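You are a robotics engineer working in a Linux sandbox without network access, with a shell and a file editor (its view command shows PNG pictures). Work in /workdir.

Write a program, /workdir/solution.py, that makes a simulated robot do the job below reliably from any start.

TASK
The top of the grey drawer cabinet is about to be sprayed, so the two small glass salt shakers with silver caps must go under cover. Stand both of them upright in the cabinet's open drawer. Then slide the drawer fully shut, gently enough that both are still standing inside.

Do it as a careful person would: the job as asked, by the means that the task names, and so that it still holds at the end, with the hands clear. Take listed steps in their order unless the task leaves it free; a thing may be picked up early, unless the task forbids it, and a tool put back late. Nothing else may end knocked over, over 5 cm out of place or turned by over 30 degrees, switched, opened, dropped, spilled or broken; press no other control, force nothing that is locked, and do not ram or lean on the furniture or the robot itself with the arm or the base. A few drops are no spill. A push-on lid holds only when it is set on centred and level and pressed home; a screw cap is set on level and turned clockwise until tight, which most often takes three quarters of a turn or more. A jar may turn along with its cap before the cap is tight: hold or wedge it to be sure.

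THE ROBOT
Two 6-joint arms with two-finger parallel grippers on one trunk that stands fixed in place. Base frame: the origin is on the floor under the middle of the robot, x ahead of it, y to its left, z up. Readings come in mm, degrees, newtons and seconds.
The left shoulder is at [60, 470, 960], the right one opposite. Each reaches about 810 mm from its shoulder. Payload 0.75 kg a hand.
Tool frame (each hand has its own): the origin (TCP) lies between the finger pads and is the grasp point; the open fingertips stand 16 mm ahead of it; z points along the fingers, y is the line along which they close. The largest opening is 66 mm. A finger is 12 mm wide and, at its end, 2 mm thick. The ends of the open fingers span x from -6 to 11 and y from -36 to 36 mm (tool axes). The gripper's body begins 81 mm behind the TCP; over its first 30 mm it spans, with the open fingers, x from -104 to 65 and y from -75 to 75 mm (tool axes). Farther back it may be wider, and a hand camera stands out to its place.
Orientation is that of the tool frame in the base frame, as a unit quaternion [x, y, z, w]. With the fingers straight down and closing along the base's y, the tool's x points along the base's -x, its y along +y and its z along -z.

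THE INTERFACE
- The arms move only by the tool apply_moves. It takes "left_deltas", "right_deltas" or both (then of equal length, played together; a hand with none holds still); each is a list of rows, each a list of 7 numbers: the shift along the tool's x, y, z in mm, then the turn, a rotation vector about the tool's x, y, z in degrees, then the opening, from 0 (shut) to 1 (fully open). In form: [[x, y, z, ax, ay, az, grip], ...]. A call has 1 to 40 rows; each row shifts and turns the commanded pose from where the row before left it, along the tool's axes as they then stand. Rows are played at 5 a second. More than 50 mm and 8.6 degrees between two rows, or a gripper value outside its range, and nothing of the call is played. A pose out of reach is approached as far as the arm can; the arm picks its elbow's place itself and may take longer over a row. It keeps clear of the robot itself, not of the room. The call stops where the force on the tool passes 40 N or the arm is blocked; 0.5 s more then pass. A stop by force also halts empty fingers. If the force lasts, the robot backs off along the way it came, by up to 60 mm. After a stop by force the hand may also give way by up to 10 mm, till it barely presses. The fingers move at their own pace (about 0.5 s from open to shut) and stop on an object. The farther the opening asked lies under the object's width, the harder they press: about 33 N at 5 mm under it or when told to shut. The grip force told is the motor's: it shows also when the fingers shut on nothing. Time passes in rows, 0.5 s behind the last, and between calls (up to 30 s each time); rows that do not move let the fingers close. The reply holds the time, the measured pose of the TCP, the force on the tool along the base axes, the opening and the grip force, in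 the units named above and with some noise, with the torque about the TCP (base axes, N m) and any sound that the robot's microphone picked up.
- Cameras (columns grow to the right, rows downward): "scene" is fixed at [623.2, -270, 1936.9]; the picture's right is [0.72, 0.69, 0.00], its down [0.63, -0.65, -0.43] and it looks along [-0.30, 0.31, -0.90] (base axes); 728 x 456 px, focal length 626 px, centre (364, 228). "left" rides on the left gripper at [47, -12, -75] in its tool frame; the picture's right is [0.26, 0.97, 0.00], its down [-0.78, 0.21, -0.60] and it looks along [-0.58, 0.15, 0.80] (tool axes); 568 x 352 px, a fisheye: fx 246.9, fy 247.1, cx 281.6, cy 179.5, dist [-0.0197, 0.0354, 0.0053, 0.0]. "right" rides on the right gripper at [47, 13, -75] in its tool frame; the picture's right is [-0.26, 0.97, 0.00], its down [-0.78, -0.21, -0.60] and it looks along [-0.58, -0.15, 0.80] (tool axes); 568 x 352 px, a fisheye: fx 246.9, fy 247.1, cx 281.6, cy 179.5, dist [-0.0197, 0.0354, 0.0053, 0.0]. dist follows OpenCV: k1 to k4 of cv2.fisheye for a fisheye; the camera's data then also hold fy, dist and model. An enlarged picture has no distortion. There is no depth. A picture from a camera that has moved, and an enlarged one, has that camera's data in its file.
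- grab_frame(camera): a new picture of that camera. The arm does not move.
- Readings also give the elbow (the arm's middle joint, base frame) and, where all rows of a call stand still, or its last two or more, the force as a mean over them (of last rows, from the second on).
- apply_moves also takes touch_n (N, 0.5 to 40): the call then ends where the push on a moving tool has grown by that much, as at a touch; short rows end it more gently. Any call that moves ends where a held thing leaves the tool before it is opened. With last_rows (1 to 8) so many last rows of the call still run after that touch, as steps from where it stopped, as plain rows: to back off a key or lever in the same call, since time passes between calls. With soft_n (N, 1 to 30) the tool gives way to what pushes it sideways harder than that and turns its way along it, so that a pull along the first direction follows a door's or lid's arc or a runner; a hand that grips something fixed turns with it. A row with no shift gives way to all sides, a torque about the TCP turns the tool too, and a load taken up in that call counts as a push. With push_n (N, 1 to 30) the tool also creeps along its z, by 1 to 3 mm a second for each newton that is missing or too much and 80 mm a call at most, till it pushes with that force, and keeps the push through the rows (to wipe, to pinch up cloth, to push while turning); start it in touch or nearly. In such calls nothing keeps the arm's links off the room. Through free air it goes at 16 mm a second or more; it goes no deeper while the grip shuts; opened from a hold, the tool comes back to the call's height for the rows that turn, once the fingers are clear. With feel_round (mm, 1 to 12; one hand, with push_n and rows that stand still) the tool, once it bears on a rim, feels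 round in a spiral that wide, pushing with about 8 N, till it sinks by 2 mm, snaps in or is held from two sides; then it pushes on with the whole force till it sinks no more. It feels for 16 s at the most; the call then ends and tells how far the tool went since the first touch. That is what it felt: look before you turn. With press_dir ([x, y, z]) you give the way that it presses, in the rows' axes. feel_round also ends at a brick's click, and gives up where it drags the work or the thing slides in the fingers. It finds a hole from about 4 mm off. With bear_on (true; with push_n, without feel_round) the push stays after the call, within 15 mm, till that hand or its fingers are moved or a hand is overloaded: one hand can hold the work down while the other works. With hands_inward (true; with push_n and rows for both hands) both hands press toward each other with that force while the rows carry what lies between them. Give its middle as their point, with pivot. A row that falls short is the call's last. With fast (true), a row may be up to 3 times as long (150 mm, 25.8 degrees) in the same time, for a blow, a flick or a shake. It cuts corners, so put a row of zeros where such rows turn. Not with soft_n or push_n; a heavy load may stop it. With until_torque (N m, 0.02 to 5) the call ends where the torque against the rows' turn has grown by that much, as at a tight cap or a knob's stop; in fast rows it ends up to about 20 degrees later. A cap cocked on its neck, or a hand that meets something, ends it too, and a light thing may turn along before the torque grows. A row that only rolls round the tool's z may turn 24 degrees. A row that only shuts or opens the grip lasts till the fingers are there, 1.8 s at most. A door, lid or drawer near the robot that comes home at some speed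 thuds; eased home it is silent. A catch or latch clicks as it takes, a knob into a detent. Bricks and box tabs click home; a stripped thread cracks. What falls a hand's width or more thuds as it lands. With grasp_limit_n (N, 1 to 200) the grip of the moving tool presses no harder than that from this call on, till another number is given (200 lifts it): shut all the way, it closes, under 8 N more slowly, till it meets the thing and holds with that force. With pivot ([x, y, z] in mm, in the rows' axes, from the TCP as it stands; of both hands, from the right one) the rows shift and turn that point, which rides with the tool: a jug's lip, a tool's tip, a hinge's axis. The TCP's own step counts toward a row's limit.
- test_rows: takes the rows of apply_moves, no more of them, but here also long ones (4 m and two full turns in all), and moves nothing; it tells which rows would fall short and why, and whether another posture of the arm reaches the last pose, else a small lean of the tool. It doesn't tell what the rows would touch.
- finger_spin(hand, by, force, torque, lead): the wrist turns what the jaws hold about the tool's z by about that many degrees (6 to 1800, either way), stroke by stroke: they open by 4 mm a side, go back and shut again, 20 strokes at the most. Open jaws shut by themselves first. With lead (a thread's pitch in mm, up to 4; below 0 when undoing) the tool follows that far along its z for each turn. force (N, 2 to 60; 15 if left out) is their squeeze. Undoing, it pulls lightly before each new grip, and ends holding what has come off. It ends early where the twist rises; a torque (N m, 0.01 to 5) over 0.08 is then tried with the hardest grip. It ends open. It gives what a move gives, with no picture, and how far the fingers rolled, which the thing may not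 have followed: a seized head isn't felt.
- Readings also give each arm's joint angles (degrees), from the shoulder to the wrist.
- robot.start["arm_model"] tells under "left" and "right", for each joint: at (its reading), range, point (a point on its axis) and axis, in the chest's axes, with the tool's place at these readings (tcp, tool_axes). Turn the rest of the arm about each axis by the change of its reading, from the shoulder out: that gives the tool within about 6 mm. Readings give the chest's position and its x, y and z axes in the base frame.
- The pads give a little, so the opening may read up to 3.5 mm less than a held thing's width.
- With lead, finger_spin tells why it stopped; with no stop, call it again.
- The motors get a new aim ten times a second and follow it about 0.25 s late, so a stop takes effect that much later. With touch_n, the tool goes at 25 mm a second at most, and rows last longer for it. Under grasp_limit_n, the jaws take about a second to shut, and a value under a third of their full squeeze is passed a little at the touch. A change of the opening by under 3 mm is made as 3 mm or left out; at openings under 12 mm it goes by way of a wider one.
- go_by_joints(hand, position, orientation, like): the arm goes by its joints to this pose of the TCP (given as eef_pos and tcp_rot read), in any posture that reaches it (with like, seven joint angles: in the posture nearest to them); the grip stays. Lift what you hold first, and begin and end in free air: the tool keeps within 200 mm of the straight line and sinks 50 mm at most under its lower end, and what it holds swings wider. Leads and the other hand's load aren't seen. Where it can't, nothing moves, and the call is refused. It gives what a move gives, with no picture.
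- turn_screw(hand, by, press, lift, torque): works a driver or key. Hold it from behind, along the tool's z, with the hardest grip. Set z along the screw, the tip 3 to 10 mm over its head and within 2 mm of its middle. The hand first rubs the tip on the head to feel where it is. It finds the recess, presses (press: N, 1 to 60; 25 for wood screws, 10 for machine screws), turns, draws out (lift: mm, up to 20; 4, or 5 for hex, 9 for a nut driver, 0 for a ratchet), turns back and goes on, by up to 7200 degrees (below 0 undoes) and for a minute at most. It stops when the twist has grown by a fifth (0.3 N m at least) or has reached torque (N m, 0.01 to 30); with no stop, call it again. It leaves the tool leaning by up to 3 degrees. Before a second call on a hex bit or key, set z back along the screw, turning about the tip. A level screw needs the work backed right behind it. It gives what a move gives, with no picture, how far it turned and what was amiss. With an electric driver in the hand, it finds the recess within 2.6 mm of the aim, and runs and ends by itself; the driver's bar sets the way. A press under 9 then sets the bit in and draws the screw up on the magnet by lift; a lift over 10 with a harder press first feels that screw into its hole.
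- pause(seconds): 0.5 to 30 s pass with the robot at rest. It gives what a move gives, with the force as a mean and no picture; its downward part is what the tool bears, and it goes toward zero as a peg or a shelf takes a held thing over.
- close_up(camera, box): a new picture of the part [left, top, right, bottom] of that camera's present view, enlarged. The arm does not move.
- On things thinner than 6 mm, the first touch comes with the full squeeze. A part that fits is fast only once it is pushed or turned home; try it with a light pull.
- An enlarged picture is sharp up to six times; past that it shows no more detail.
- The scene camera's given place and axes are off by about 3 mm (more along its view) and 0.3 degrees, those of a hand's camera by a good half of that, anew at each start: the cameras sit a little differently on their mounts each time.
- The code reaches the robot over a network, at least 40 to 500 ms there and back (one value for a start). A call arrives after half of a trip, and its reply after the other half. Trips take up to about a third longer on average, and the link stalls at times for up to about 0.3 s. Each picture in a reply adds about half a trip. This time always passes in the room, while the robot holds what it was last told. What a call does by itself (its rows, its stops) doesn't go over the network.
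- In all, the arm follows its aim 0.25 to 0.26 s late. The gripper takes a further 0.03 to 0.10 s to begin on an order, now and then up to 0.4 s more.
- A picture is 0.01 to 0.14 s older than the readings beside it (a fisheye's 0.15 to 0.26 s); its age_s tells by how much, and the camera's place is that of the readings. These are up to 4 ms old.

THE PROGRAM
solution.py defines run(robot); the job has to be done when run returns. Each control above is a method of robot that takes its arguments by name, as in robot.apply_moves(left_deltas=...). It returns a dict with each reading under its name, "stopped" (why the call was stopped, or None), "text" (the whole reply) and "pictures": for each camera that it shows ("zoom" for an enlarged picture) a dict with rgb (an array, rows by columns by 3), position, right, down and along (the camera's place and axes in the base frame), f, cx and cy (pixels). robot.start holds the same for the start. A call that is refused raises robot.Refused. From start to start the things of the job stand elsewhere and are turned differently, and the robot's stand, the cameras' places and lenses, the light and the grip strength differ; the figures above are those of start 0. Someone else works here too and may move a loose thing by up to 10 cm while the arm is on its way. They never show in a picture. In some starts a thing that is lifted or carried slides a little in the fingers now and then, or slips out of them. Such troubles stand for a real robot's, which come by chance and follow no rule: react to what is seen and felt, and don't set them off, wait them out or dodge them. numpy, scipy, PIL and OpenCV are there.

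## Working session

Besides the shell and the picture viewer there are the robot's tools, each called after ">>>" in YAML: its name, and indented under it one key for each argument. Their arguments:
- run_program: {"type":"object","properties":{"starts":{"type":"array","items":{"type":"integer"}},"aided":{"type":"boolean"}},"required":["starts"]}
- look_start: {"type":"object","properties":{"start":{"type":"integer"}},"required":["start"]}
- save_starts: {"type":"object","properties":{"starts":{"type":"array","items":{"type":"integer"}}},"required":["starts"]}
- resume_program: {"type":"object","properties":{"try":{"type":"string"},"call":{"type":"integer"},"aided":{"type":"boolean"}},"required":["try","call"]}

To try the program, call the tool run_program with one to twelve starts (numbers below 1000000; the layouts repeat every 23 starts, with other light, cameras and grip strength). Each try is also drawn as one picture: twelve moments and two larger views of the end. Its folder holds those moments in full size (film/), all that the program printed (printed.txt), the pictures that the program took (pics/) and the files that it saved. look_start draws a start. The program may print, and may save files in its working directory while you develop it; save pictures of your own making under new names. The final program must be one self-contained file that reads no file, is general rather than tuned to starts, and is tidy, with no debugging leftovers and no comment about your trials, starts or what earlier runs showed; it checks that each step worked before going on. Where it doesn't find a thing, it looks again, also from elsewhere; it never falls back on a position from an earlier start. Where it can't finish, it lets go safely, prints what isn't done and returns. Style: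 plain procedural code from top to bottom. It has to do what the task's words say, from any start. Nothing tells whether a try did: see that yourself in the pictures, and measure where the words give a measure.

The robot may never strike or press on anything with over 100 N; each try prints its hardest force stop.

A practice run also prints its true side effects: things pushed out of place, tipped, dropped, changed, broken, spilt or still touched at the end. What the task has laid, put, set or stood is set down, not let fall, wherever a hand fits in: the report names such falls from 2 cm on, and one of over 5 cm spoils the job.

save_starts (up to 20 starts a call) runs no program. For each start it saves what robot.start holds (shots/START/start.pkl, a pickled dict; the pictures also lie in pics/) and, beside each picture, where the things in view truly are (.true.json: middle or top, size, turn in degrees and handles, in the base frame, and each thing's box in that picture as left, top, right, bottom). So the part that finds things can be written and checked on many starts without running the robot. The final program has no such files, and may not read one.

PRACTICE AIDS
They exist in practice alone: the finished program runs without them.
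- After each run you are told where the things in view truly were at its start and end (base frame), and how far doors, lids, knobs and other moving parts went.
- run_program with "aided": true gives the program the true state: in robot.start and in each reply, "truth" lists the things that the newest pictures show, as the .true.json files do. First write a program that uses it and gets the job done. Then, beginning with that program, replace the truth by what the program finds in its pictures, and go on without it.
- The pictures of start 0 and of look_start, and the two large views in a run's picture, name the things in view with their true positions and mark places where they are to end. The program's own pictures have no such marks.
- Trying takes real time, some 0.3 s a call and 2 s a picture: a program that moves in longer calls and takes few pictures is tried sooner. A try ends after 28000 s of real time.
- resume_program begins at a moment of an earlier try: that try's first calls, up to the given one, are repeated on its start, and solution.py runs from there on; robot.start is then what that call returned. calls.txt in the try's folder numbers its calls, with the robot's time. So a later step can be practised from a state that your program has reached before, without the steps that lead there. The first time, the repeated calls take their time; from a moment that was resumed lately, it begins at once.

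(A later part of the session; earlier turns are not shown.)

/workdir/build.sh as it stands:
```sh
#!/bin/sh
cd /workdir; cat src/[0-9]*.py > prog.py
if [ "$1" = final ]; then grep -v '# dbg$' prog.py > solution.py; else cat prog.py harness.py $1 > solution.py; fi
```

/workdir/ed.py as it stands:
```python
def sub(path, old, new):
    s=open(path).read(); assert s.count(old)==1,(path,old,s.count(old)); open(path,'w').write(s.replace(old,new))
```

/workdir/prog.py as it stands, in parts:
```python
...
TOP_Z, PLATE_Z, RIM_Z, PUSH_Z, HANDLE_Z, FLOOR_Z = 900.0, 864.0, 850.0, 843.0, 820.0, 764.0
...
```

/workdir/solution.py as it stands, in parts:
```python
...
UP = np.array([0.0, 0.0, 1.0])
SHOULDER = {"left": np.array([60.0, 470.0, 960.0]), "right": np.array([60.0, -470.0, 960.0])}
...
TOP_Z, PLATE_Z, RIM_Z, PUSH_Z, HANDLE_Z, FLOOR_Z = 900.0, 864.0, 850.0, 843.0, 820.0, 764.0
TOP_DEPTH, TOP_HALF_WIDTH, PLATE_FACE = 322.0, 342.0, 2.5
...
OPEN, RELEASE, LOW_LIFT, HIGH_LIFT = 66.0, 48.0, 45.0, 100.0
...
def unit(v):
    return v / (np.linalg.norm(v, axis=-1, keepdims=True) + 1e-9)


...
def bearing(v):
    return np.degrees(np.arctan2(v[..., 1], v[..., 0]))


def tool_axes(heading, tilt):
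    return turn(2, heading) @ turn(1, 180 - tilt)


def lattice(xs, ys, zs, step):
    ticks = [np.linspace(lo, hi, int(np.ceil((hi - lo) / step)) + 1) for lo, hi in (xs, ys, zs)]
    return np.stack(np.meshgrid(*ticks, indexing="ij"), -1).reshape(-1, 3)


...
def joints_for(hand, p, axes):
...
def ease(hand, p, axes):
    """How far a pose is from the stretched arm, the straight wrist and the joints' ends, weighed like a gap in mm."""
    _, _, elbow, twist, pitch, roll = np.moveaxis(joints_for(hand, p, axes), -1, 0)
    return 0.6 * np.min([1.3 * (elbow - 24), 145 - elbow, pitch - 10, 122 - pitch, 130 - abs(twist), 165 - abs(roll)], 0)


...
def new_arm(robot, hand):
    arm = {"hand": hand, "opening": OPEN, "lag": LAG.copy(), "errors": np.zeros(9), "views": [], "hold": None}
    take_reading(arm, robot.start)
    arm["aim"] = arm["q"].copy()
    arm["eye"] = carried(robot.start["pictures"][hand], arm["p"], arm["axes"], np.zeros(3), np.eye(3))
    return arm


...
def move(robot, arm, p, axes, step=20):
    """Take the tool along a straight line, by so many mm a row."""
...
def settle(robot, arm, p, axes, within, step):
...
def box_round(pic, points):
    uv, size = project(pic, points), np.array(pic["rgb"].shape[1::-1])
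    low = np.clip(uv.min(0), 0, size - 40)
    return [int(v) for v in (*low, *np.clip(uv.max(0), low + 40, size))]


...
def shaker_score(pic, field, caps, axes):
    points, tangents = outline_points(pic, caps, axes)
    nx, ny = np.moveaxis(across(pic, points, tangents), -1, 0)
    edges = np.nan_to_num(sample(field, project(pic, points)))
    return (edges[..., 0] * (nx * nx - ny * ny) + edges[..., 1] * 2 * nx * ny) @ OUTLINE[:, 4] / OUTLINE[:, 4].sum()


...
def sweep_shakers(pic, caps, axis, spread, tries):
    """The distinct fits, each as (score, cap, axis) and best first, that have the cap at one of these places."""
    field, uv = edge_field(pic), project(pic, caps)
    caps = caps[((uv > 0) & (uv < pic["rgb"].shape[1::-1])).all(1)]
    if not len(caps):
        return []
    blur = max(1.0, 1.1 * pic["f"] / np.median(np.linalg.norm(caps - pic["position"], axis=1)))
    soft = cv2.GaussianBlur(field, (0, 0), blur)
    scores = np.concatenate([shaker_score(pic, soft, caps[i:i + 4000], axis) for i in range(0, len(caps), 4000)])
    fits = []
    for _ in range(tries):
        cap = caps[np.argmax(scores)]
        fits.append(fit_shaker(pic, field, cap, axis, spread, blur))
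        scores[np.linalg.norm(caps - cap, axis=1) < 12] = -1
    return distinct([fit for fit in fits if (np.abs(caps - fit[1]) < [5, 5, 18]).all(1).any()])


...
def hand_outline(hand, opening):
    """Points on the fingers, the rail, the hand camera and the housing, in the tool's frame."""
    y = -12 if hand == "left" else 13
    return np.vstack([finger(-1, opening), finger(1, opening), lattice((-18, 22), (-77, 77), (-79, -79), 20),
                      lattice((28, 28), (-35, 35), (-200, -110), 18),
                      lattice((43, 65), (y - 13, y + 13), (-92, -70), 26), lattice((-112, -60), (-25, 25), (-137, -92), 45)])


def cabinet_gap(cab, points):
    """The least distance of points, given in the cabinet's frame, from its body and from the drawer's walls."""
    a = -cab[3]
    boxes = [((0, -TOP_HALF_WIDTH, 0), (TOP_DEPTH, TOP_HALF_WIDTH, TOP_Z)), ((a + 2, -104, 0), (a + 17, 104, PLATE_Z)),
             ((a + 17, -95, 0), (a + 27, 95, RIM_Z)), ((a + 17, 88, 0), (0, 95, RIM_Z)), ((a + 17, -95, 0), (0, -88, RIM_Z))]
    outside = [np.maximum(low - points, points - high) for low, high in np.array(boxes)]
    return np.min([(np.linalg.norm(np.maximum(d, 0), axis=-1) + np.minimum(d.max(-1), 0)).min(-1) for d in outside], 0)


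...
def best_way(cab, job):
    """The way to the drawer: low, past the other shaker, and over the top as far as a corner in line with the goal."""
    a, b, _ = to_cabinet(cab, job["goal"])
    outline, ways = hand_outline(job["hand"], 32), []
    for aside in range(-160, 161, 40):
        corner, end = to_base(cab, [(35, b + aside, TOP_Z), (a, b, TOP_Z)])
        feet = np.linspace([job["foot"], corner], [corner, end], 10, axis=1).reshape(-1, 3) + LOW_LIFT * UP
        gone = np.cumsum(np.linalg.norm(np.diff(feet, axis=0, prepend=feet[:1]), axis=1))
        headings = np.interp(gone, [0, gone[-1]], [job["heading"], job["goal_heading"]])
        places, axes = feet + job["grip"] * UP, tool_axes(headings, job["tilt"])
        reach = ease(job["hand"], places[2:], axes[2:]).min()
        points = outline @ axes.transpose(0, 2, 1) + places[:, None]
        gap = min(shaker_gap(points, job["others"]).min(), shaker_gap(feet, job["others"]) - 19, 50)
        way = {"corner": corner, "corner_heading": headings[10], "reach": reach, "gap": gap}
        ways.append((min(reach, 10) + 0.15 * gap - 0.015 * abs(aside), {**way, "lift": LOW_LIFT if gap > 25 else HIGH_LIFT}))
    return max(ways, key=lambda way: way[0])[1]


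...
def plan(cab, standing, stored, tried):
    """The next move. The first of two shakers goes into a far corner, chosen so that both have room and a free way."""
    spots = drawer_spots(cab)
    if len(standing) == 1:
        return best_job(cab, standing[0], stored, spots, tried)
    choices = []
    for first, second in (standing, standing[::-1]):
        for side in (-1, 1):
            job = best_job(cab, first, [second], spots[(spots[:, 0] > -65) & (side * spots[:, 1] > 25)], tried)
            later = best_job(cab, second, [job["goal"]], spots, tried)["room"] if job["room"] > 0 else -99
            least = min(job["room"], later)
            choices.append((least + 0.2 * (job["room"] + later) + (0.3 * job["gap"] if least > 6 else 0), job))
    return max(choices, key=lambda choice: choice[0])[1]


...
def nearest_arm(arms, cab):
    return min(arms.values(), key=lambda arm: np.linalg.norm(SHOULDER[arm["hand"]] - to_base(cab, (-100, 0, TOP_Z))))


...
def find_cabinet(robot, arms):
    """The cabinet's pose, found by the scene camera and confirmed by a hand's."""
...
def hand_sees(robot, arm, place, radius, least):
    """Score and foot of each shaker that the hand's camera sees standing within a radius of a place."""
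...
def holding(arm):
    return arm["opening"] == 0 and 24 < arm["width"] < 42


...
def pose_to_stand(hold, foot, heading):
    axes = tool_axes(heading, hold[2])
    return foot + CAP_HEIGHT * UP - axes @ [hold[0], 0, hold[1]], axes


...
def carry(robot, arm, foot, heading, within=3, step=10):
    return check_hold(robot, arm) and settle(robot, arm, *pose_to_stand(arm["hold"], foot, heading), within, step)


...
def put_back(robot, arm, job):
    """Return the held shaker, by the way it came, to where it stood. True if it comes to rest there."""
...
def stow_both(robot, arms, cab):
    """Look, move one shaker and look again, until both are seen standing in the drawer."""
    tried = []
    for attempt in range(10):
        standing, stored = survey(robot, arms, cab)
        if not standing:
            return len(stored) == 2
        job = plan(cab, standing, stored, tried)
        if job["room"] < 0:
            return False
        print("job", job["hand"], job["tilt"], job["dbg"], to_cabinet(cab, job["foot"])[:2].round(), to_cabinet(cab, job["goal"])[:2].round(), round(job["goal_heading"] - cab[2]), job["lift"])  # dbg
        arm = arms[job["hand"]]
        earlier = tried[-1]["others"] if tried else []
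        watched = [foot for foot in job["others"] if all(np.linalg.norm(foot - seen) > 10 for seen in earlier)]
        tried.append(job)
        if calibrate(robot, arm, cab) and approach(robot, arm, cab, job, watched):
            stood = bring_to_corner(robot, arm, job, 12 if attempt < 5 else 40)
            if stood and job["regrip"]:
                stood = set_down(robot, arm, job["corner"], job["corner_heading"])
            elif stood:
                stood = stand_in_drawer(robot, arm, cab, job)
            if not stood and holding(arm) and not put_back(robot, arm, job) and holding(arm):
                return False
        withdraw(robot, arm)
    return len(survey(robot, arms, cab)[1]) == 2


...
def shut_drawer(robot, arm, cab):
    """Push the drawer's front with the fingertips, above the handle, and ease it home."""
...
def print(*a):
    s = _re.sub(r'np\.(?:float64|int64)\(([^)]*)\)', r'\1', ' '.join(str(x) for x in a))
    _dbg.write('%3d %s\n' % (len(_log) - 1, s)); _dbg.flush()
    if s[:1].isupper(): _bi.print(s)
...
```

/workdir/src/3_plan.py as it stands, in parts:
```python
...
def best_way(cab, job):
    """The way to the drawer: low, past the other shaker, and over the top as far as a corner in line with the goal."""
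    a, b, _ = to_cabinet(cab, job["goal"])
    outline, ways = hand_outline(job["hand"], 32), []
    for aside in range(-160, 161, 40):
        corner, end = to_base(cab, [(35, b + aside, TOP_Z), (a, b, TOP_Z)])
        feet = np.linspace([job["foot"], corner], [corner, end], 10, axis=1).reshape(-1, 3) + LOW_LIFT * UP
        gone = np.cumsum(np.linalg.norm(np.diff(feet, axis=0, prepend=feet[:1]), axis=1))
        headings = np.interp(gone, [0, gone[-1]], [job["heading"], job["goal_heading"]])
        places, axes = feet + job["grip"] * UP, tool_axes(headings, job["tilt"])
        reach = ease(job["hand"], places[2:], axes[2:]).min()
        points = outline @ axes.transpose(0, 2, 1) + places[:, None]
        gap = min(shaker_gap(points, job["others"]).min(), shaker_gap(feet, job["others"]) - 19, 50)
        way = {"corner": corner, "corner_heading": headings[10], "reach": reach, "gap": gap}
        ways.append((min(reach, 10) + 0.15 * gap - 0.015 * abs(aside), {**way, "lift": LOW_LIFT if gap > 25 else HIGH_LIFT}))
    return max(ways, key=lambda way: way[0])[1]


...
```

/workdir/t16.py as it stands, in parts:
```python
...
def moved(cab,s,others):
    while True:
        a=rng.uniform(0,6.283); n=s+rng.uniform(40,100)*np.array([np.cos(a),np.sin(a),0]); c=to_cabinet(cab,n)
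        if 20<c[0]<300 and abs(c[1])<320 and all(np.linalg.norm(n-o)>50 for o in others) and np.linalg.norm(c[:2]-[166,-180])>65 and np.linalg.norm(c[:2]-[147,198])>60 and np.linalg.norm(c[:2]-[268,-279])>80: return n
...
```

```bash
cd /workdir && cat t26.py && cat t1.py && cat an.py && cat harness.py && cat ed.py && ls
```

```text
import sys
from dev import *; from runs import *; from prog import *
from an import shakers
rows=[]
for run_ in sys.argv[1:]:
  for i,L in logs(run_):
    o,R,S=truth(i%23); e=o+233*R[:,0]; cab=np.array([e[0],e[1],bearing(R[:,0]),200])
    for k,l in enumerate(L):
        st=l[4] or {}
        if l[0]=='close_up' and l[3].endswith('set_down/carry/check_hold/hand_close_up') and 'stand_in' in l[3] and shakers(l[2]):
            a=st['arm']; cap,ax=held_poses(a,a['hold'][None]); mid=cap[0]-23.5*ax[0]
            c,t=min(shakers(l[2]),key=lambda s:np.linalg.norm(s[0]-mid))
            err=to_cabinet(cab,c)-to_cabinet(st['cab'],mid)
            hd=bearing(a['axes'][:,2])-cab[2]
            rows.append([i,a['hand']=='left',round(cab[2]),hd,*err,st['cab'][3]-200,to_cabinet(cab,[*st['cab'][:2],0])[0],t])
R=np.array(rows,float)
for name,m in (('left',R[:,1]==1),('right45',(R[:,1]==0)&(R[:,2]<-20)),('right0',(R[:,1]==0)&(R[:,2]>-20))):
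    for lo,hi in ((-100,-60),(-60,15),(15,100)):
        mm=m&(R[:,3]>lo)&(R[:,3]<=hi)
        if mm.sum(): print(name,lo,hi,mm.sum(),'mean',R[mm,4:].mean(0),'sd',R[mm,4:].std(0))
print('all',R[:,4:].mean(0),R[:,4:].std(0)); print(np.corrcoef(R[:,4:].T)[0].round(2).tolist())
from dev import *; from prog import *
import time
def cabof(i):
    o,R,S=truth(i); e=o+233*R[:,0]; return np.array([e[0],e[1],bearing(R[:,0]),200]),[np.array([s[0],s[1],900.]) for s in S]
if __name__=='__main__':
  for i in range(23):
    cab,st=cabof(i); stored=[]
    t=time.time(); out=''
    for k in range(2):
        pl=plan(cab,st,stored,[]); st=[s for s in st if s is not pl['foot']]; stored.append(pl['goal'])
        ax=tool_axes(pl['heading'],pl['tilt']); P=hand_outline(pl['hand'],66)@ax.T+pl['foot']+55*UP
        out+=' | %s t%d %s goal %s %.0f bottle %.0f'%(pl['hand'][0],pl['tilt'],pl['dbg'],to_cabinet(cab,pl['goal'])[:2].round(),pl['goal_heading']-cab[2],np.linalg.norm((to_cabinet(cab,P)-[268,-279,0])[:,:2],axis=1).min())+' L%d'%pl['lift']
    print(i,out,round(time.time()-t,1))
import sys
from dev import *; from runs import *; from prog import *
np.set_printoptions(suppress=True,linewidth=200,precision=1)
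def shakers(r): return [(np.array(t['centre']),t['tilt']) for t in r.get('truth') or [] if t['name']=='salt shaker']
if __name__=='__main__':
  for i,L in logs(*sys.argv[1:]):
    o,R,S=truth(i%23); e=o+233*R[:,0]; cab=np.array([e[0],e[1],bearing(R[:,0]),200])
    D=[l.rstrip() for l in open(glob.glob(f'runs/{sys.argv[1]}_start{i}/dbg.txt')[0])]
    print('==',i)
    known=[s for s in S]
    for k,l in enumerate(L):
        st=l[4] or {}
        for d in D:
            if int(d[:3])==k and (d[4]!=' ' or 'there False' in d) and not d[4:].startswith(('cabinet','push','shut','calib','Done')): print('  ',d)
        if l[0] not in('close_up','grab_frame'): continue
        for c,t in shakers(l[2]):
            if abs(c[2]-936)<3 and 'check_hold' not in l[3] and min(np.linalg.norm(c-s) for s in known)>8:
                print('  ',k,'MOVED to',to_cabinet(cab,c)[:2],'in',l[3],'hand dist',round(min(np.linalg.norm(st['arm']['p']-s) for s in known)) if 'arm' in st else '', [to_cabinet(cab,s)[:2] for s in known]); known.append(c)
            if t>12 and c[2]>0: print('  ',k,'TILTED',to_cabinet(cab,c),t,l[3])
        if 'check_hold' in l[3] and shakers(l[2]):
            a=st['arm']; cap,ax=held_poses(a,a['hold'][None]); mid=cap[0]-23.5*ax[0]
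            c,t=min(shakers(l[2]),key=lambda s:np.linalg.norm(s[0]-mid))
            err=to_cabinet(cab,c)-to_cabinet(st['cab'],mid)
            if c[2]<850 and not any('check_hold' in m[3] for m in L[k+1:k+6]) or abs(err[2])>7 or t>6: print('  ',k,'held z %.0f err'%c[2],err,'tilt',t)
    print('   end',[(to_cabinet(cab,c),t) for c,t in shakers([l for l in L if 'survey' in l[3]][-1][2])])


# ---- development harness (not part of the final program) ----
import pickle as _pk, time as _tm, builtins as _bi, re as _re, sys as _sys
_run = run
_dbg = open('dbg.txt', 'w'); _log = []
np.set_printoptions(suppress=True, linewidth=200)
def print(*a):
    s = _re.sub(r'np\.(?:float64|int64)\(([^)]*)\)', r'\1', ' '.join(str(x) for x in a))
    _dbg.write('%3d %s\n' % (len(_log) - 1, s)); _dbg.flush()
    if s[:1].isupper(): _bi.print(s)
class _Rec:
    def __init__(s, robot):
        s._r = robot; s.start = robot.start; s.Refused = robot.Refused; _log.append(('start', {}, robot.start, '', None))
    def __getattr__(s, name):
        f = getattr(s._r, name)
        def g(**kw):
            r = f(**kw)
            fr = _sys._getframe(1); names = []; st = {}
            while fr and fr.f_code.co_name != 'run':
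                names.append(fr.f_code.co_name)
                for k in ('hold', 'cab'):
                    if k in fr.f_locals: st.setdefault(k, fr.f_locals[k])
                if isinstance(fr.f_locals.get('arm'), dict): st.setdefault('arm', {k: v for k, v in fr.f_locals['arm'].items() if k not in ('views', 'eye')})
                fr = fr.f_back
            _log.append((name, kw, r, '/'.join(names[::-1]), st))
            if r.get('stopped'): print('STOP', len(_log) - 1, '/'.join(names[::-1]), r['stopped'])
            for w in _re.findall(r'[^.\n]*(?:leant|thud|fell short|falls short|click)[^.\n]*', r.get('text', '')): print('NOTE', len(_log) - 1, w[:150])
            return r
        return g
def run(robot):
    try:
        _run(_Rec(robot))
    finally:
        _pk.dump(_log, open('log.pkl', 'wb'))
def sub(path, old, new):
    s=open(path).read(); assert s.count(old)==1,(path,old,s.count(old)); open(path,'w').write(s.replace(old,new))
aided.py
an.py
build.sh
cabfit.py
collect.py
dev.py
ed.py
force1.py
force2.py
harness.py
kin.py
motion.py
pics
plan_test.py
prog.py
runs
runs.py
shots
solution.py
src
start0
t1.py
t10.py
t11.py
t12.py
t13.py
t14.py
t15.py
t16.py
t17.py
t18.py
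t19.py
t2.py
t20.py
t21.py
t22.py
t23.py
t24.py
t25.py
t26.py
t3.py
t4.py
t5.py
t6.py
t7.py
t8.py
t9.py
tri.py
v
vision.py
```

```bash
cd /workdir && ./build.sh && python t1.py && python t26.py 018 019
```

```text
0  | l t35 (19, 22, 20, 50, 35, '') goal [-62.  35.] 40 bottle 256 L45 | r t30 (22, 9, 8, 50, -145, '') goal [-111.  -25.] 90 bottle 186 L45 10.1
1  | l t45 (15, 22, 14, 50, 35, '') goal [-52.  35.] 30 bottle 320 L45 | l t35 (19, 13, 19, 50, -45, '') goal [-91. -45.] -90 bottle 230 L45 6.6
2  | l t30 (21, 21, 24, 48, 35, '') goal [-52.  35.] 40 bottle 260 L45 | l t35 (14, 13, 18, 50, -45, '') goal [-91. -45.] -90 bottle 212 L45 4.4
3  | l t15 (22, 14, 13, 50, -35, '') goal [-62. -35.] -40 bottle 301 L45 | l t40 (17, 12, 19, 50, 35, '') goal [-52.  35.] 10 bottle 261 L45 4.1
4  | r t20 (22, 17, 18, 50, -5, '') goal [-62.  35.] 40 bottle 213 L45 | r t40 (13, 13, 18, 50, -35, '') goal [-52. -35.] -10 bottle 129 L45 4.6
5  | r t25 (19, 18, 23, 50, 35, '') goal [-62.  35.] 40 bottle 228 L45 | r t15 (22, 17, 19, 50, -25, '') goal [-91. -25.] -30 bottle 166 L45 3.4
6  | l t35 (15, 23, 20, 31, 35, '') goal [-62.  35.] 50 bottle 211 L45 | l t30 (13, 15, 16, 50, -45, '') goal [-91. -45.] -90 bottle 183 L45 5.9
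7  | r t25 (22, 18, 27, 50, 35, '') goal [-62.  35.] 40 bottle 281 L45 | r t15 (22, 17, 19, 50, -25, '') goal [-91. -25.] -30 bottle 165 L45 3.6
8  | l t30 (20, 21, 24, 48, -5, '') goal [-52.  35.] 40 bottle 271 L45 | l t20 (22, 18, 23, 50, -45, '') goal [-101.  -45.] -90 bottle 298 L45 4.5
9  | l t40 (18, 23, 18, 32, 115, '') goal [-52.  35.] 40 bottle 221 L45 | l t15 (22, 21, 19, 50, -15, '') goal [-91. -15.] 70 bottle 273 L45 4.0
10  | l t40 (18, 23, 22, 50, 35, '') goal [-52.  35.] 40 bottle 263 L45 | l t35 (19, 13, 21, 50, -45, '') goal [-91. -45.] -90 bottle 194 L45 5.5
11  | l t40 (19, 15, 17, 48, -75, '') goal [-42. -35.] -10 bottle 270 L45 | l t40 (17, 17, 18, 50, 35, '') goal [-62.  35.] 30 bottle 276 L45 5.2
12  | r t25 (19, 18, 24, 50, 35, '') goal [-62.  35.] 40 bottle 264 L45 | r t15 (22, 17, 19, 50, -25, '') goal [-91. -25.] -30 bottle 153 L45 3.4
13  | l t35 (21, 23, 22, 50, 35, '') goal [-62.  35.] 50 bottle 231 L45 | l t30 (21, 15, 24, 50, -45, '') goal [-91. -45.] -90 bottle 188 L45 6.4
14  | l t40 (17, 22, 20, 50, 35, '') goal [-52.  35.] 40 bottle 301 L45 | r t30 (22, 9, 8, 50, -145, '') goal [-111.  -25.] 90 bottle 145 L45 7.4
15  | r t25 (21, 18, 25, 50, 35, '') goal [-62.  35.] 40 bottle 288 L45 | r t15 (22, 17, 19, 50, -25, '') goal [-91. -25.] -30 bottle 150 L45 3.5
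16  | l t20 (20, 14, 16, 50, -35, '') goal [-52. -35.] -30 bottle 261 L45 | l t40 (15, 14, 18, 50, 35, '') goal [-52.  35.] 10 bottle 222 L45 5.8
17  | r t25 (22, 18, 28, 50, 35, '') goal [-62.  35.] 40 bottle 251 L45 | r t15 (22, 17, 19, 50, -25, '') goal [-91. -25.] -30 bottle 186 L45 4.1
18  | r t25 (20, 18, 24, 50, 35, '') goal [-62.  35.] 40 bottle 279 L45 | r t15 (22, 17, 19, 50, -25, '') goal [-91. -25.] -30 bottle 158 L45 3.3
19  | l t30 (20, 21, 23, 50, 35, '') goal [-52.  35.] 40 bottle 256 L45 | l t15 (20, 21, 20, 50, -15, '') goal [-101.  -15.] 80 bottle 212 L45 3.5
20  | r t25 (19, 18, 20, 50, 115, '') goal [-62.  35.] 40 bottle 318 L45 | r t15 (22, 17, 19, 50, -25, '') goal [-91. -25.] -30 bottle 274 L45 3.7
21  | l t35 (21, 23, 22, 50, 75, '') goal [-62.  35.] 50 bottle 308 L45 | l t15 (22, 20, 22, 50, -45, '') goal [-101.  -45.] -90 bottle 251 L45 3.5
22  | r t25 (20, 18, 24, 50, 35, '') goal [-62.  35.] 40 bottle 163 L45 | r t15 (18, 17, 19, 50, -25, '') goal [-91. -25.] -30 bottle 237 L45 3.8
left -100 -60 10 mean [-4.6  0.6  0.7 -0.2 -0.5  1. ] sd [3.1 1.9 1.  1.  2.5 0.4]
left -60 15 3 mean [-6.2 -0.7  0.  -0.3  1.7  0.7] sd [1.1 0.7 2.6 0.5 6.  0.5]
left 15 100 16 mean [-4.5 -2.4  0.3 -0.1 -1.2  1.3] sd [3.  2.5 2.1 0.9 5.  1.3]
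right45 -60 15 3 mean [-3.5  2.3  0.8  1.3  1.2  1. ] sd [0.2 2.4 1.6 0.3 2.6 0. ]
right45 15 100 13 mean [-4.  -1.5  1.2  0.3  0.3  0.6] sd [1.6 2.6 1.1 0.8 5.4 0.7]
right0 -60 15 1 mean [-4.   0.   0.8  1.3  3.9  1. ] sd [0. 0. 0. 0. 0. 0.]
right0 15 100 2 mean [-1.7 -1.7  0.2  0.8  2.8  0.5] sd [0.7 0.5 0.7 0.5 1.1 0.5]
all [-4.3 -1.   0.6  0.1 -0.1  1. ] [2.5 2.7 1.6 0.9 4.7 0.9]
[1.0, -0.24, -0.13, 0.52, 0.21, 0.23]
```

```bash
cd /workdir && python - <<'E'
from ed import sub
sub('src/3_plan.py','[(35, b + aside, TOP_Z)','[(44, b + aside, TOP_Z)')
E
./build.sh && python t1.py | cut -c1-150; cat t16.py
```

```text
0  | l t35 (19, 22, 20, 50, 35, '') goal [-62.  35.] 40 bottle 256 L45 | r t30 (22, 9, 8, 50, -145, '') goal [-111.  -25.] 90 bottle 186 L45 9.6
1  | l t45 (15, 22, 14, 50, 35, '') goal [-52.  35.] 30 bottle 320 L45 | l t35 (19, 13, 19, 50, -45, '') goal [-91. -45.] -90 bottle 230 L45 6.6
2  | l t30 (21, 21, 24, 48, 35, '') goal [-52.  35.] 40 bottle 260 L45 | l t35 (14, 13, 17, 50, -45, '') goal [-91. -45.] -90 bottle 212 L45 4.5
3  | l t15 (22, 14, 10, 50, -35, '') goal [-62. -35.] -40 bottle 301 L45 | l t40 (17, 12, 19, 50, 35, '') goal [-52.  35.] 10 bottle 261 L45 3.7
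4  | r t20 (22, 17, 16, 50, -5, '') goal [-62.  35.] 40 bottle 213 L45 | r t40 (13, 13, 18, 50, -35, '') goal [-52. -35.] -10 bottle 129 L45 4.5
5  | r t25 (19, 18, 23, 50, 35, '') goal [-62.  35.] 40 bottle 228 L45 | r t15 (22, 17, 19, 50, -25, '') goal [-91. -25.] -30 bottle 166 L45 3.2
6  | l t35 (15, 23, 20, 31, 35, '') goal [-62.  35.] 50 bottle 211 L45 | l t30 (13, 15, 15, 50, -45, '') goal [-91. -45.] -90 bottle 183 L45 5.5
7  | r t25 (22, 18, 27, 50, 35, '') goal [-62.  35.] 40 bottle 281 L45 | r t15 (22, 17, 19, 50, -25, '') goal [-91. -25.] -30 bottle 165 L45 3.3
8  | l t30 (20, 21, 24, 48, -5, '') goal [-52.  35.] 40 bottle 271 L45 | l t20 (22, 18, 23, 50, -45, '') goal [-101.  -45.] -90 bottle 298 L45 4.0
9  | l t40 (18, 23, 18, 32, 115, '') goal [-52.  35.] 40 bottle 221 L45 | l t15 (22, 21, 19, 50, -15, '') goal [-91. -15.] 70 bottle 273 L45 3.7
10  | l t40 (18, 23, 22, 50, 35, '') goal [-52.  35.] 40 bottle 263 L45 | l t35 (19, 13, 21, 50, -45, '') goal [-91. -45.] -90 bottle 194 L45 5.3
11  | l t40 (19, 15, 11, 50, -115, '') goal [-42. -35.] -10 bottle 270 L45 | l t40 (17, 17, 17, 50, 35, '') goal [-62.  35.] 30 bottle 276 L45 5.3
12  | r t25 (20, 18, 21, 50, 115, '') goal [-62.  35.] 40 bottle 147 L45 | r t15 (22, 17, 19, 50, -25, '') goal [-91. -25.] -30 bottle 270 L45 3.5
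13  | l t35 (21, 23, 22, 50, 35, '') goal [-62.  35.] 50 bottle 231 L45 | l t30 (21, 15, 23, 50, -45, '') goal [-91. -45.] -90 bottle 188 L45 6.1
14  | l t40 (17, 22, 20, 50, 35, '') goal [-52.  35.] 40 bottle 301 L45 | r t30 (22, 9, 8, 50, -145, '') goal [-111.  -25.] 90 bottle 145 L45 6.9
15  | r t25 (21, 18, 25, 50, 35, '') goal [-62.  35.] 40 bottle 288 L45 | r t15 (22, 17, 19, 50, -25, '') goal [-91. -25.] -30 bottle 150 L45 3.3
16  | l t20 (20, 14, 13, 50, -35, '') goal [-52. -35.] -30 bottle 261 L45 | l t40 (15, 14, 18, 50, 35, '') goal [-52.  35.] 10 bottle 222 L45 5.4
17  | r t25 (22, 18, 28, 50, 35, '') goal [-62.  35.] 40 bottle 251 L45 | r t15 (22, 17, 19, 50, -25, '') goal [-91. -25.] -30 bottle 186 L45 4.1
18  | r t25 (20, 18, 24, 50, 35, '') goal [-62.  35.] 40 bottle 279 L45 | r t15 (22, 17, 19, 50, -25, '') goal [-91. -25.] -30 bottle 158 L45 3.4
19  | l t30 (20, 21, 23, 50, 35, '') goal [-52.  35.] 40 bottle 256 L45 | l t15 (20, 21, 20, 50, -15, '') goal [-101.  -15.] 80 bottle 212 L45 3.6
20  | r t25 (19, 18, 11, 50, 155, '') goal [-62.  35.] 40 bottle 318 L45 | r t15 (22, 17, 19, 50, -25, '') goal [-91. -25.] -30 bottle 274 L45 3.9
21  | l t35 (21, 23, 22, 50, 75, '') goal [-62.  35.] 50 bottle 308 L45 | l t15 (22, 20, 19, 50, -45, '') goal [-101.  -45.] -90 bottle 251 L45 3.7
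22  | r t25 (20, 18, 24, 50, 35, '') goal [-62.  35.] 40 bottle 163 L45 | r t15 (18, 17, 19, 50, -25, '') goal [-91. -25.] -30 bottle 237 L45 3.9
import sys
from t1 import *
np.set_printoptions(suppress=True,linewidth=200,precision=0)
rng=np.random.default_rng(int(sys.argv[1]))
def moved(cab,s,others):
    while True:
        a=rng.uniform(0,6.283); n=s+rng.uniform(40,100)*np.array([np.cos(a),np.sin(a),0]); c=to_cabinet(cab,n)
        if 20<c[0]<300 and abs(c[1])<320 and all(np.linalg.norm(n-o)>50 for o in others) and np.linalg.norm(c[:2]-[166,-180])>65 and np.linalg.norm(c[:2]-[147,198])>60 and np.linalg.norm(c[:2]-[268,-279])>80: return n
bad=0;N=0
for i in range(23):
  for when in (0,1):
    cab,st=cabof(i); stored=[]; out=''; low=False; N+=1
    for k in range(2):
        if k==when:
            j=rng.integers(len(st)); st[j]=moved(cab,st[j],[s for m,s in enumerate(st) if m!=j])
        pl=plan(cab,st,stored,[])
        if pl['room']<3: out+=' | NONE %s %s'%(round(pl['room']),[(to_cabinet(cab,s)[:2],[round(np.linalg.norm((s-SHOULDER[h])[:2])) for h in SHOULDER]) for s in st]); low=True; bad+=1; break
        if pl['regrip']:
            out+=' | relay t%d %s'%(pl['tilt'],pl['dbg']); low=True; st=[pl['corner'] if s is pl['foot'] else s for s in st]; pl=plan(cab,st,stored,[])
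        st=[s for s in st if s is not pl['foot']]; stored.append(pl['goal'])
        ax=tool_axes(pl['heading'],pl['tilt']); P=hand_outline(pl['hand'],66)@ax.T+pl['foot']+55*UP
        bot=np.linalg.norm((to_cabinet(cab,P)-[268,-279,0])[:,:2],axis=1).min()
        out+=' | %s t%d %s at %s %d goal %s %.0f bottle %.0f'%(pl['hand'][0],pl['tilt'],pl['dbg'],to_cabinet(cab,pl['foot'])[:2],np.linalg.norm((pl['foot']-SHOULDER[pl['hand']])[:2]),to_cabinet(cab,pl['goal'])[:2].round(),pl['goal_heading']-cab[2],bot)
        out+=' L%d'%pl['lift']; low|=min(pl['dbg'][:3])<9 or bot<100 or pl['lift']>50
    if low: print(i,when,out,flush=True)
print(bad,N)
```

```bash
cd /workdir && python - <<'E'
from ed import sub
sub('src/3_plan.py','[(44, b + aside, TOP_Z)','[(40, b + aside, TOP_Z)')
E
./build.sh final && awk 'length>120{print FILENAME":"FNR": "length": "$0}' src/*.py | grep -v '# dbg'; python -m pyflakes solution.py 2>&1 | head; wc solution.py
```

```text
src/0_head.py:63: 121:     return np.stack([bearing(wrist), shoulder, elbow, bearing(m[..., 2]), pitch, bearing(m[..., 2, :] * [-1, 1, 0])], -1)
src/0_head.py:76: 121:     return 0.6 * np.min([1.3 * (elbow - 24), 145 - elbow, pitch - 10, 122 - pitch, 130 - abs(twist), 165 - abs(roll)], 0)
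src/1_motion.py:15: 125:     arm["q"] = joints_for(hand, np.array(reply[hand + "_eef_pos"]), Rotation.from_quat(reply[hand + "_tcp_rot"]).as_matrix())
src/2_vision.py:27: 124:     return {**pic, "position": p1 + spin @ (pic["position"] - p0), **{k: spin @ pic[k] for k in ("right", "down", "along")}}
src/2_vision.py:41: 126:     pic = robot.close_up(camera=arm["hand"], box=box_round(arm["eye"], (points - arm["p"]) @ arm["axes"]))["pictures"]["zoom"]
src/2_vision.py:215: 127:         return shaker_score(pic, cv2.GaussianBlur(field, (0, 0), blur), cap + x[:, :3] @ shifts, unit(axis + x[:, 3:] @ leans))
src/3_plan.py:6: 121:     return np.array([[x, side * (opening / 2 + y), 16 - depth] for depth in range(0, 81, 8) for t in [min(1, depth / 64)]
src/3_plan.py:15: 125:                       lattice((43, 65), (y - 13, y + 13), (-92, -70), 26), lattice((-112, -60), (-25, 25), (-137, -92), 45)])
src/3_plan.py:22: 125:              ((a + 17, -95, 0), (a + 27, 95, RIM_Z)), ((a + 17, 88, 0), (0, 95, RIM_Z)), ((a + 17, -95, 0), (0, -88, RIM_Z))]
src/3_plan.py:87: 125:         ways.append((min(reach, 10) + 0.15 * gap - 0.015 * abs(aside), {**way, "lift": LOW_LIFT if gap > 25 else HIGH_LIFT}))
src/4_job.py:71: 125:                 fits += [(score, foot * [1, 1, 0] + place[2] * UP) for score, foot in hand_sees(robot, arm, guess, 12, 0.33)]
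src/4_job.py:79: 126:     parts = [((4, TOP_DEPTH), (b - 117, b + 117), TOP_Z) for b in (-225, 0, 225)] + [((40 - cab[3], -10), (-74, 74), FLOOR_Z)]
src/4_job.py:207: 133:     if not (carry(robot, arm, foot + 16 * UP, heading) and move(robot, arm, *pose_to_stand(arm["hold"], foot + 9 * UP, heading), 3)):
src/4_job.py:217: 121:     if not settle(robot, arm, *pose_to_stand(arm["hold"], goal + (TOP_Z + job["lift"] - FLOOR_Z) * UP, heading), 25, 16):
src/4_job.py:283: 136:     choices = [(min(ease(arm["hand"], way, tool_axes(cab[2] + off, tilt)).min(), 22) - 0.1 * abs(off) - 0.2 * abs(tilt - 40), off, tilt)
python3.13: No module named pyflakes
  877  5739 41845 solution.py
```

```bash
cd /workdir && cp -r src src_bak4 && python - <<'E'
from ed import sub
h,m,v,p,j=['src/%s.py'%n for n in ('0_head','1_motion','2_vision','3_plan','4_job')]
sub(h,'''    return np.stack([bearing(wrist), shoulder, elbow, bearing(m[..., 2]), pitch, bearing(m[..., 2, :] * [-1, 1, 0])], -1)
''','''    roll = bearing(m[..., 2, :] * [-1, 1, 0])
    return np.stack([bearing(wrist), shoulder, elbow, bearing(m[..., 2]), pitch, roll], -1)
''')
sub(h,'''    return 0.6 * np.min([1.3 * (elbow - 24), 145 - elbow, pitch - 10, 122 - pitch, 130 - abs(twist), 165 - abs(roll)], 0)
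''','''    margins = [1.3 * (elbow - 24), 145 - elbow, pitch - 10, 122 - pitch, 130 - abs(twist), 165 - abs(roll)]
    return 0.6 * np.min(margins, 0)
''')
sub(m,'''    arm["q"] = joints_for(hand, np.array(reply[hand + "_eef_pos"]), Rotation.from_quat(reply[hand + "_tcp_rot"]).as_matrix())
''','''    axes = Rotation.from_quat(reply[hand + "_tcp_rot"]).as_matrix()
    arm["q"] = joints_for(hand, np.array(reply[hand + "_eef_pos"]), axes)
''')
sub(v,'''    return {**pic, "position": p1 + spin @ (pic["position"] - p0), **{k: spin @ pic[k] for k in ("right", "down", "along")}}
''','''    directions = {name: spin @ pic[name] for name in ("right", "down", "along")}
    return {**pic, **directions, "position": p1 + spin @ (pic["position"] - p0)}
''')
sub(v,'''    pic = robot.close_up(camera=arm["hand"], box=box_round(arm["eye"], (points - arm["p"]) @ arm["axes"]))["pictures"]["zoom"]
''','''    box = box_round(arm["eye"], (points - arm["p"]) @ arm["axes"])
    pic = robot.close_up(camera=arm["hand"], box=box)["pictures"]["zoom"]
''')
sub(v,'''        return shaker_score(pic, cv2.GaussianBlur(field, (0, 0), blur), cap + x[:, :3] @ shifts, unit(axis + x[:, 3:] @ leans))
''','''        soft = cv2.GaussianBlur(field, (0, 0), blur)
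        return shaker_score(pic, soft, cap + x[:, :3] @ shifts, unit(axis + x[:, 3:] @ leans))
''')
sub(p,'''    return np.array([[x, side * (opening / 2 + y), 16 - depth] for depth in range(0, 81, 8) for t in [min(1, depth / 64)]
                     for x in (-4 - 25 * t, 8 + 21 * t) for y in (0, 2 + 21 * t)])
''','''    sections = [(16 - depth, min(1, depth / 64)) for depth in range(0, 81, 8)]
    return np.array([[x, side * (opening / 2 + y), z] for z, taper in sections
                     for x in (-4 - 25 * taper, 8 + 21 * taper) for y in (0, 2 + 21 * taper)])
''')
sub(p,'''                      lattice((28, 28), (-35, 35), (-200, -110), 18),
                      lattice((43, 65), (y - 13, y + 13), (-92, -70), 26), lattice((-112, -60), (-25, 25), (-137, -92), 45)])
''','''                      lattice((43, 65), (y - 13, y + 13), (-92, -70), 26),
                      lattice((28, 28), (-35, 35), (-200, -110), 18), lattice((-112, -60), (-25, 25), (-137, -92), 45)])
''')
sub(p,'''    boxes = [((0, -TOP_HALF_WIDTH, 0), (TOP_DEPTH, TOP_HALF_WIDTH, TOP_Z)), ((a + 2, -104, 0), (a + 17, 104, PLATE_Z)),
             ((a + 17, -95, 0), (a + 27, 95, RIM_Z)), ((a + 17, 88, 0), (0, 95, RIM_Z)), ((a + 17, -95, 0), (0, -88, RIM_Z))]
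''','''    boxes = [((0, -TOP_HALF_WIDTH, 0), (TOP_DEPTH, TOP_HALF_WIDTH, TOP_Z)),
             ((a + 2, -104, 0), (a + 17, 104, PLATE_Z)), ((a + 17, -95, 0), (a + 27, 95, RIM_Z)),
             ((a + 17, 88, 0), (0, 95, RIM_Z)), ((a + 17, -95, 0), (0, -88, RIM_Z))]
''')
sub(p,'''        way = {"corner": corner, "corner_heading": headings[10], "reach": reach, "gap": gap}
        ways.append((min(reach, 10) + 0.15 * gap - 0.015 * abs(aside), {**way, "lift": LOW_LIFT if gap > 25 else HIGH_LIFT}))
''','''        way = {"corner": corner, "corner_heading": headings[10], "reach": reach, "gap": gap,
               "lift": LOW_LIFT if gap > 25 else HIGH_LIFT}
        ways.append((min(reach, 10) + 0.15 * gap - 0.015 * abs(aside), way))
''')
sub(j,'''                fits += [(score, foot * [1, 1, 0] + place[2] * UP) for score, foot in hand_sees(robot, arm, guess, 12, 0.33)]
''','''                seen = hand_sees(robot, arm, guess, 12, 0.33)
                fits += [(score, foot * [1, 1, 0] + place[2] * UP) for score, foot in seen]
''')
sub(j,'''    parts = [((4, TOP_DEPTH), (b - 117, b + 117), TOP_Z) for b in (-225, 0, 225)] + [((40 - cab[3], -10), (-74, 74), FLOOR_Z)]
''','''    parts = [((4, TOP_DEPTH), (b - 117, b + 117), TOP_Z) for b in (-225, 0, 225)]
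    parts.append(((40 - cab[3], -10), (-74, 74), FLOOR_Z))
''')
sub(j,'''    if not (carry(robot, arm, foot + 16 * UP, heading) and move(robot, arm, *pose_to_stand(arm["hold"], foot + 9 * UP, heading), 3)):
''','''    if not (carry(robot, arm, foot + 16 * UP, heading)
            and move(robot, arm, *pose_to_stand(arm["hold"], foot + 9 * UP, heading), 3)):
''')
sub(j,'''    if not settle(robot, arm, *pose_to_stand(arm["hold"], goal + (TOP_Z + job["lift"] - FLOOR_Z) * UP, heading), 25, 16):
''','''    above = goal + (TOP_Z + job["lift"] - FLOOR_Z) * UP
    if not settle(robot, arm, *pose_to_stand(arm["hold"], above, heading), 25, 16):
''')
sub(j,'''    choices = [(min(ease(arm["hand"], way, tool_axes(cab[2] + off, tilt)).min(), 22) - 0.1 * abs(off) - 0.2 * abs(tilt - 40), off, tilt)
               for off in (0, -10, 10, -20, 20) for tilt in (35, 40, 45, 50)]
''','''    choices = []
    for off in (0, -10, 10, -20, 20):
        for tilt in (35, 40, 45, 50):
            reach = ease(arm["hand"], way, tool_axes(cab[2] + off, tilt)).min()
            choices.append((min(reach, 22) - 0.1 * abs(off) - 0.2 * abs(tilt - 40), off, tilt))
''')
sub(j,'''            if not stood and holding(arm) and not put_back(robot, arm, job) and holding(arm):
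                return False
''','''            if not stood and holding(arm) and not put_back(robot, arm, job) and holding(arm):
                print("A shaker found nothing to stand on, so the hand keeps hold of it.")
                return False
''')
sub(j,'''def run(robot):
    arms = {hand: new_arm(robot, hand) for hand in SHOULDER}
    cab = find_cabinet(robot, arms)
    if cab is None:
        print("Not done: the cabinet was not found, so nothing was moved.")
    elif not stow_both(robot, arms, cab):
        print("Not done: the two shakers are not both standing in the drawer, so it was left open.")
    elif not any(shut_drawer(robot, nearest_arm(arms, cab), cab) for _ in range(3)):
        print("Not done: both shakers stand in the drawer, but it is not seen to be fully shut.")
    else:
        print("Done: both shakers stand in the drawer and it is shut.")
''','''# The job

def run(robot):
    arms = {hand: new_arm(robot, hand) for hand in SHOULDER}
    try:
        cab = find_cabinet(robot, arms)
        if cab is None:
            print("Not done: the cabinet was not found, so nothing was moved.")
        elif not stow_both(robot, arms, cab):
            print("Not done: the two shakers are not both standing in the drawer, so it was left open.")
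        elif not any(shut_drawer(robot, nearest_arm(arms, cab), cab) for _ in range(3)):
            print("Not done: both shakers stood in the drawer, but it is not seen to be fully shut.")
        else:
            print("Done: both shakers were seen standing in the drawer, and it is shut.")
    except robot.Refused as refusal:
        print("Not done: the robot refused a call before the drawer was seen shut:", refusal)
''')
E
./build.sh && python t1.py | cut -c1-150; ./build.sh final; awk 'length>120{print FILENAME":"FNR": "length": "$0}' solution.py; grep -n "dbg" solution.py; python - <<'E'
import ast,re
s=open('/workdir/solution.py').read(); t=ast.parse(s)
names=[n.name for n in t.body if isinstance(n,ast.FunctionDef)]
for n in t.body:
    if isinstance(n,ast.Assign):
        for x in ast.walk(n.targets[0]):
            if isinstance(x,ast.Name): names.append(x.id)
print([n for n in names if len(re.findall(r'\b'+n+r'\b',s))<2])
for f in ast.walk(t):
    if isinstance(f,ast.FunctionDef):
        st={x.id for x in ast.walk(f) if isinstance(x,ast.Name) and isinstance(x.ctx,ast.Store)}|{a.arg for a in f.args.args}
        ld={x.id for x in ast.walk(f) if isinstance(x,ast.Name) and isinstance(x.ctx,ast.Load)}
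        if st-ld-{'_'}: print(f.name,st-ld)
E
```

```text
0  | l t35 (19, 22, 20, 50, 35, '') goal [-62.  35.] 40 bottle 256 L45 | r t30 (22, 9, 8, 50, -145, '') goal [-111.  -25.] 90 bottle 186 L45 10.7
1  | l t45 (15, 22, 14, 50, 35, '') goal [-52.  35.] 30 bottle 320 L45 | l t35 (19, 13, 19, 50, -45, '') goal [-91. -45.] -90 bottle 230 L45 7.1
2  | l t30 (21, 21, 24, 48, 35, '') goal [-52.  35.] 40 bottle 260 L45 | l t35 (14, 13, 17, 50, -45, '') goal [-91. -45.] -90 bottle 212 L45 4.8
3  | l t15 (22, 14, 12, 50, -35, '') goal [-62. -35.] -40 bottle 301 L45 | l t40 (17, 12, 19, 50, 35, '') goal [-52.  35.] 10 bottle 261 L45 4.0
4  | r t20 (22, 17, 17, 50, -5, '') goal [-62.  35.] 40 bottle 213 L45 | r t40 (13, 13, 18, 50, -35, '') goal [-52. -35.] -10 bottle 129 L45 5.2
5  | r t25 (19, 18, 23, 50, 35, '') goal [-62.  35.] 40 bottle 228 L45 | r t15 (22, 17, 19, 50, -25, '') goal [-91. -25.] -30 bottle 166 L45 3.7
6  | l t35 (15, 23, 20, 31, 35, '') goal [-62.  35.] 50 bottle 211 L45 | l t30 (13, 15, 15, 50, -45, '') goal [-91. -45.] -90 bottle 183 L45 6.1
7  | r t25 (22, 18, 27, 50, 35, '') goal [-62.  35.] 40 bottle 281 L45 | r t15 (22, 17, 19, 50, -25, '') goal [-91. -25.] -30 bottle 165 L45 3.8
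8  | l t30 (20, 21, 24, 48, -5, '') goal [-52.  35.] 40 bottle 271 L45 | l t20 (22, 18, 23, 50, -45, '') goal [-101.  -45.] -90 bottle 298 L45 4.5
9  | l t40 (18, 23, 18, 32, 115, '') goal [-52.  35.] 40 bottle 221 L45 | l t15 (22, 21, 19, 50, -15, '') goal [-91. -15.] 70 bottle 273 L45 4.0
10  | l t40 (18, 23, 22, 50, 35, '') goal [-52.  35.] 40 bottle 263 L45 | l t35 (19, 13, 21, 50, -45, '') goal [-91. -45.] -90 bottle 194 L45 5.6
11  | l t40 (19, 15, 12, 50, -115, '') goal [-42. -35.] -10 bottle 270 L45 | l t40 (17, 17, 17, 50, 35, '') goal [-62.  35.] 30 bottle 276 L45 5.6
12  | r t25 (20, 18, 22, 50, 115, '') goal [-62.  35.] 40 bottle 147 L45 | r t15 (22, 17, 19, 50, -25, '') goal [-91. -25.] -30 bottle 270 L45 3.7
13  | l t35 (21, 23, 22, 50, 35, '') goal [-62.  35.] 50 bottle 231 L45 | l t30 (21, 15, 24, 50, -45, '') goal [-91. -45.] -90 bottle 188 L45 6.9
14  | l t40 (17, 22, 20, 50, 35, '') goal [-52.  35.] 40 bottle 301 L45 | r t30 (22, 9, 8, 50, -145, '') goal [-111.  -25.] 90 bottle 145 L45 7.6
15  | r t25 (21, 18, 25, 50, 35, '') goal [-62.  35.] 40 bottle 288 L45 | r t15 (22, 17, 19, 50, -25, '') goal [-91. -25.] -30 bottle 150 L45 3.7
16  | l t20 (20, 14, 14, 50, -35, '') goal [-52. -35.] -30 bottle 261 L45 | l t40 (15, 14, 18, 50, 35, '') goal [-52.  35.] 10 bottle 222 L45 6.3
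17  | r t25 (22, 18, 28, 50, 35, '') goal [-62.  35.] 40 bottle 251 L45 | r t15 (22, 17, 19, 50, -25, '') goal [-91. -25.] -30 bottle 186 L45 4.6
18  | r t25 (20, 18, 24, 50, 35, '') goal [-62.  35.] 40 bottle 279 L45 | r t15 (22, 17, 19, 50, -25, '') goal [-91. -25.] -30 bottle 158 L45 3.8
19  | l t30 (20, 21, 23, 50, 35, '') goal [-52.  35.] 40 bottle 256 L45 | l t15 (20, 21, 20, 50, -15, '') goal [-101.  -15.] 80 bottle 212 L45 4.1
20  | r t25 (19, 18, 20, 47, 115, '') goal [-62.  35.] 40 bottle 318 L45 | r t15 (22, 17, 19, 50, -25, '') goal [-91. -25.] -30 bottle 274 L45 4.3
21  | l t35 (21, 23, 22, 50, 75, '') goal [-62.  35.] 50 bottle 308 L45 | l t15 (22, 20, 20, 50, -45, '') goal [-101.  -45.] -90 bottle 251 L45 4.1
22  | r t25 (20, 18, 24, 50, 35, '') goal [-62.  35.] 40 bottle 163 L45 | r t15 (18, 17, 19, 50, -25, '') goal [-91. -25.] -30 bottle 237 L45 4.3
['run']
```

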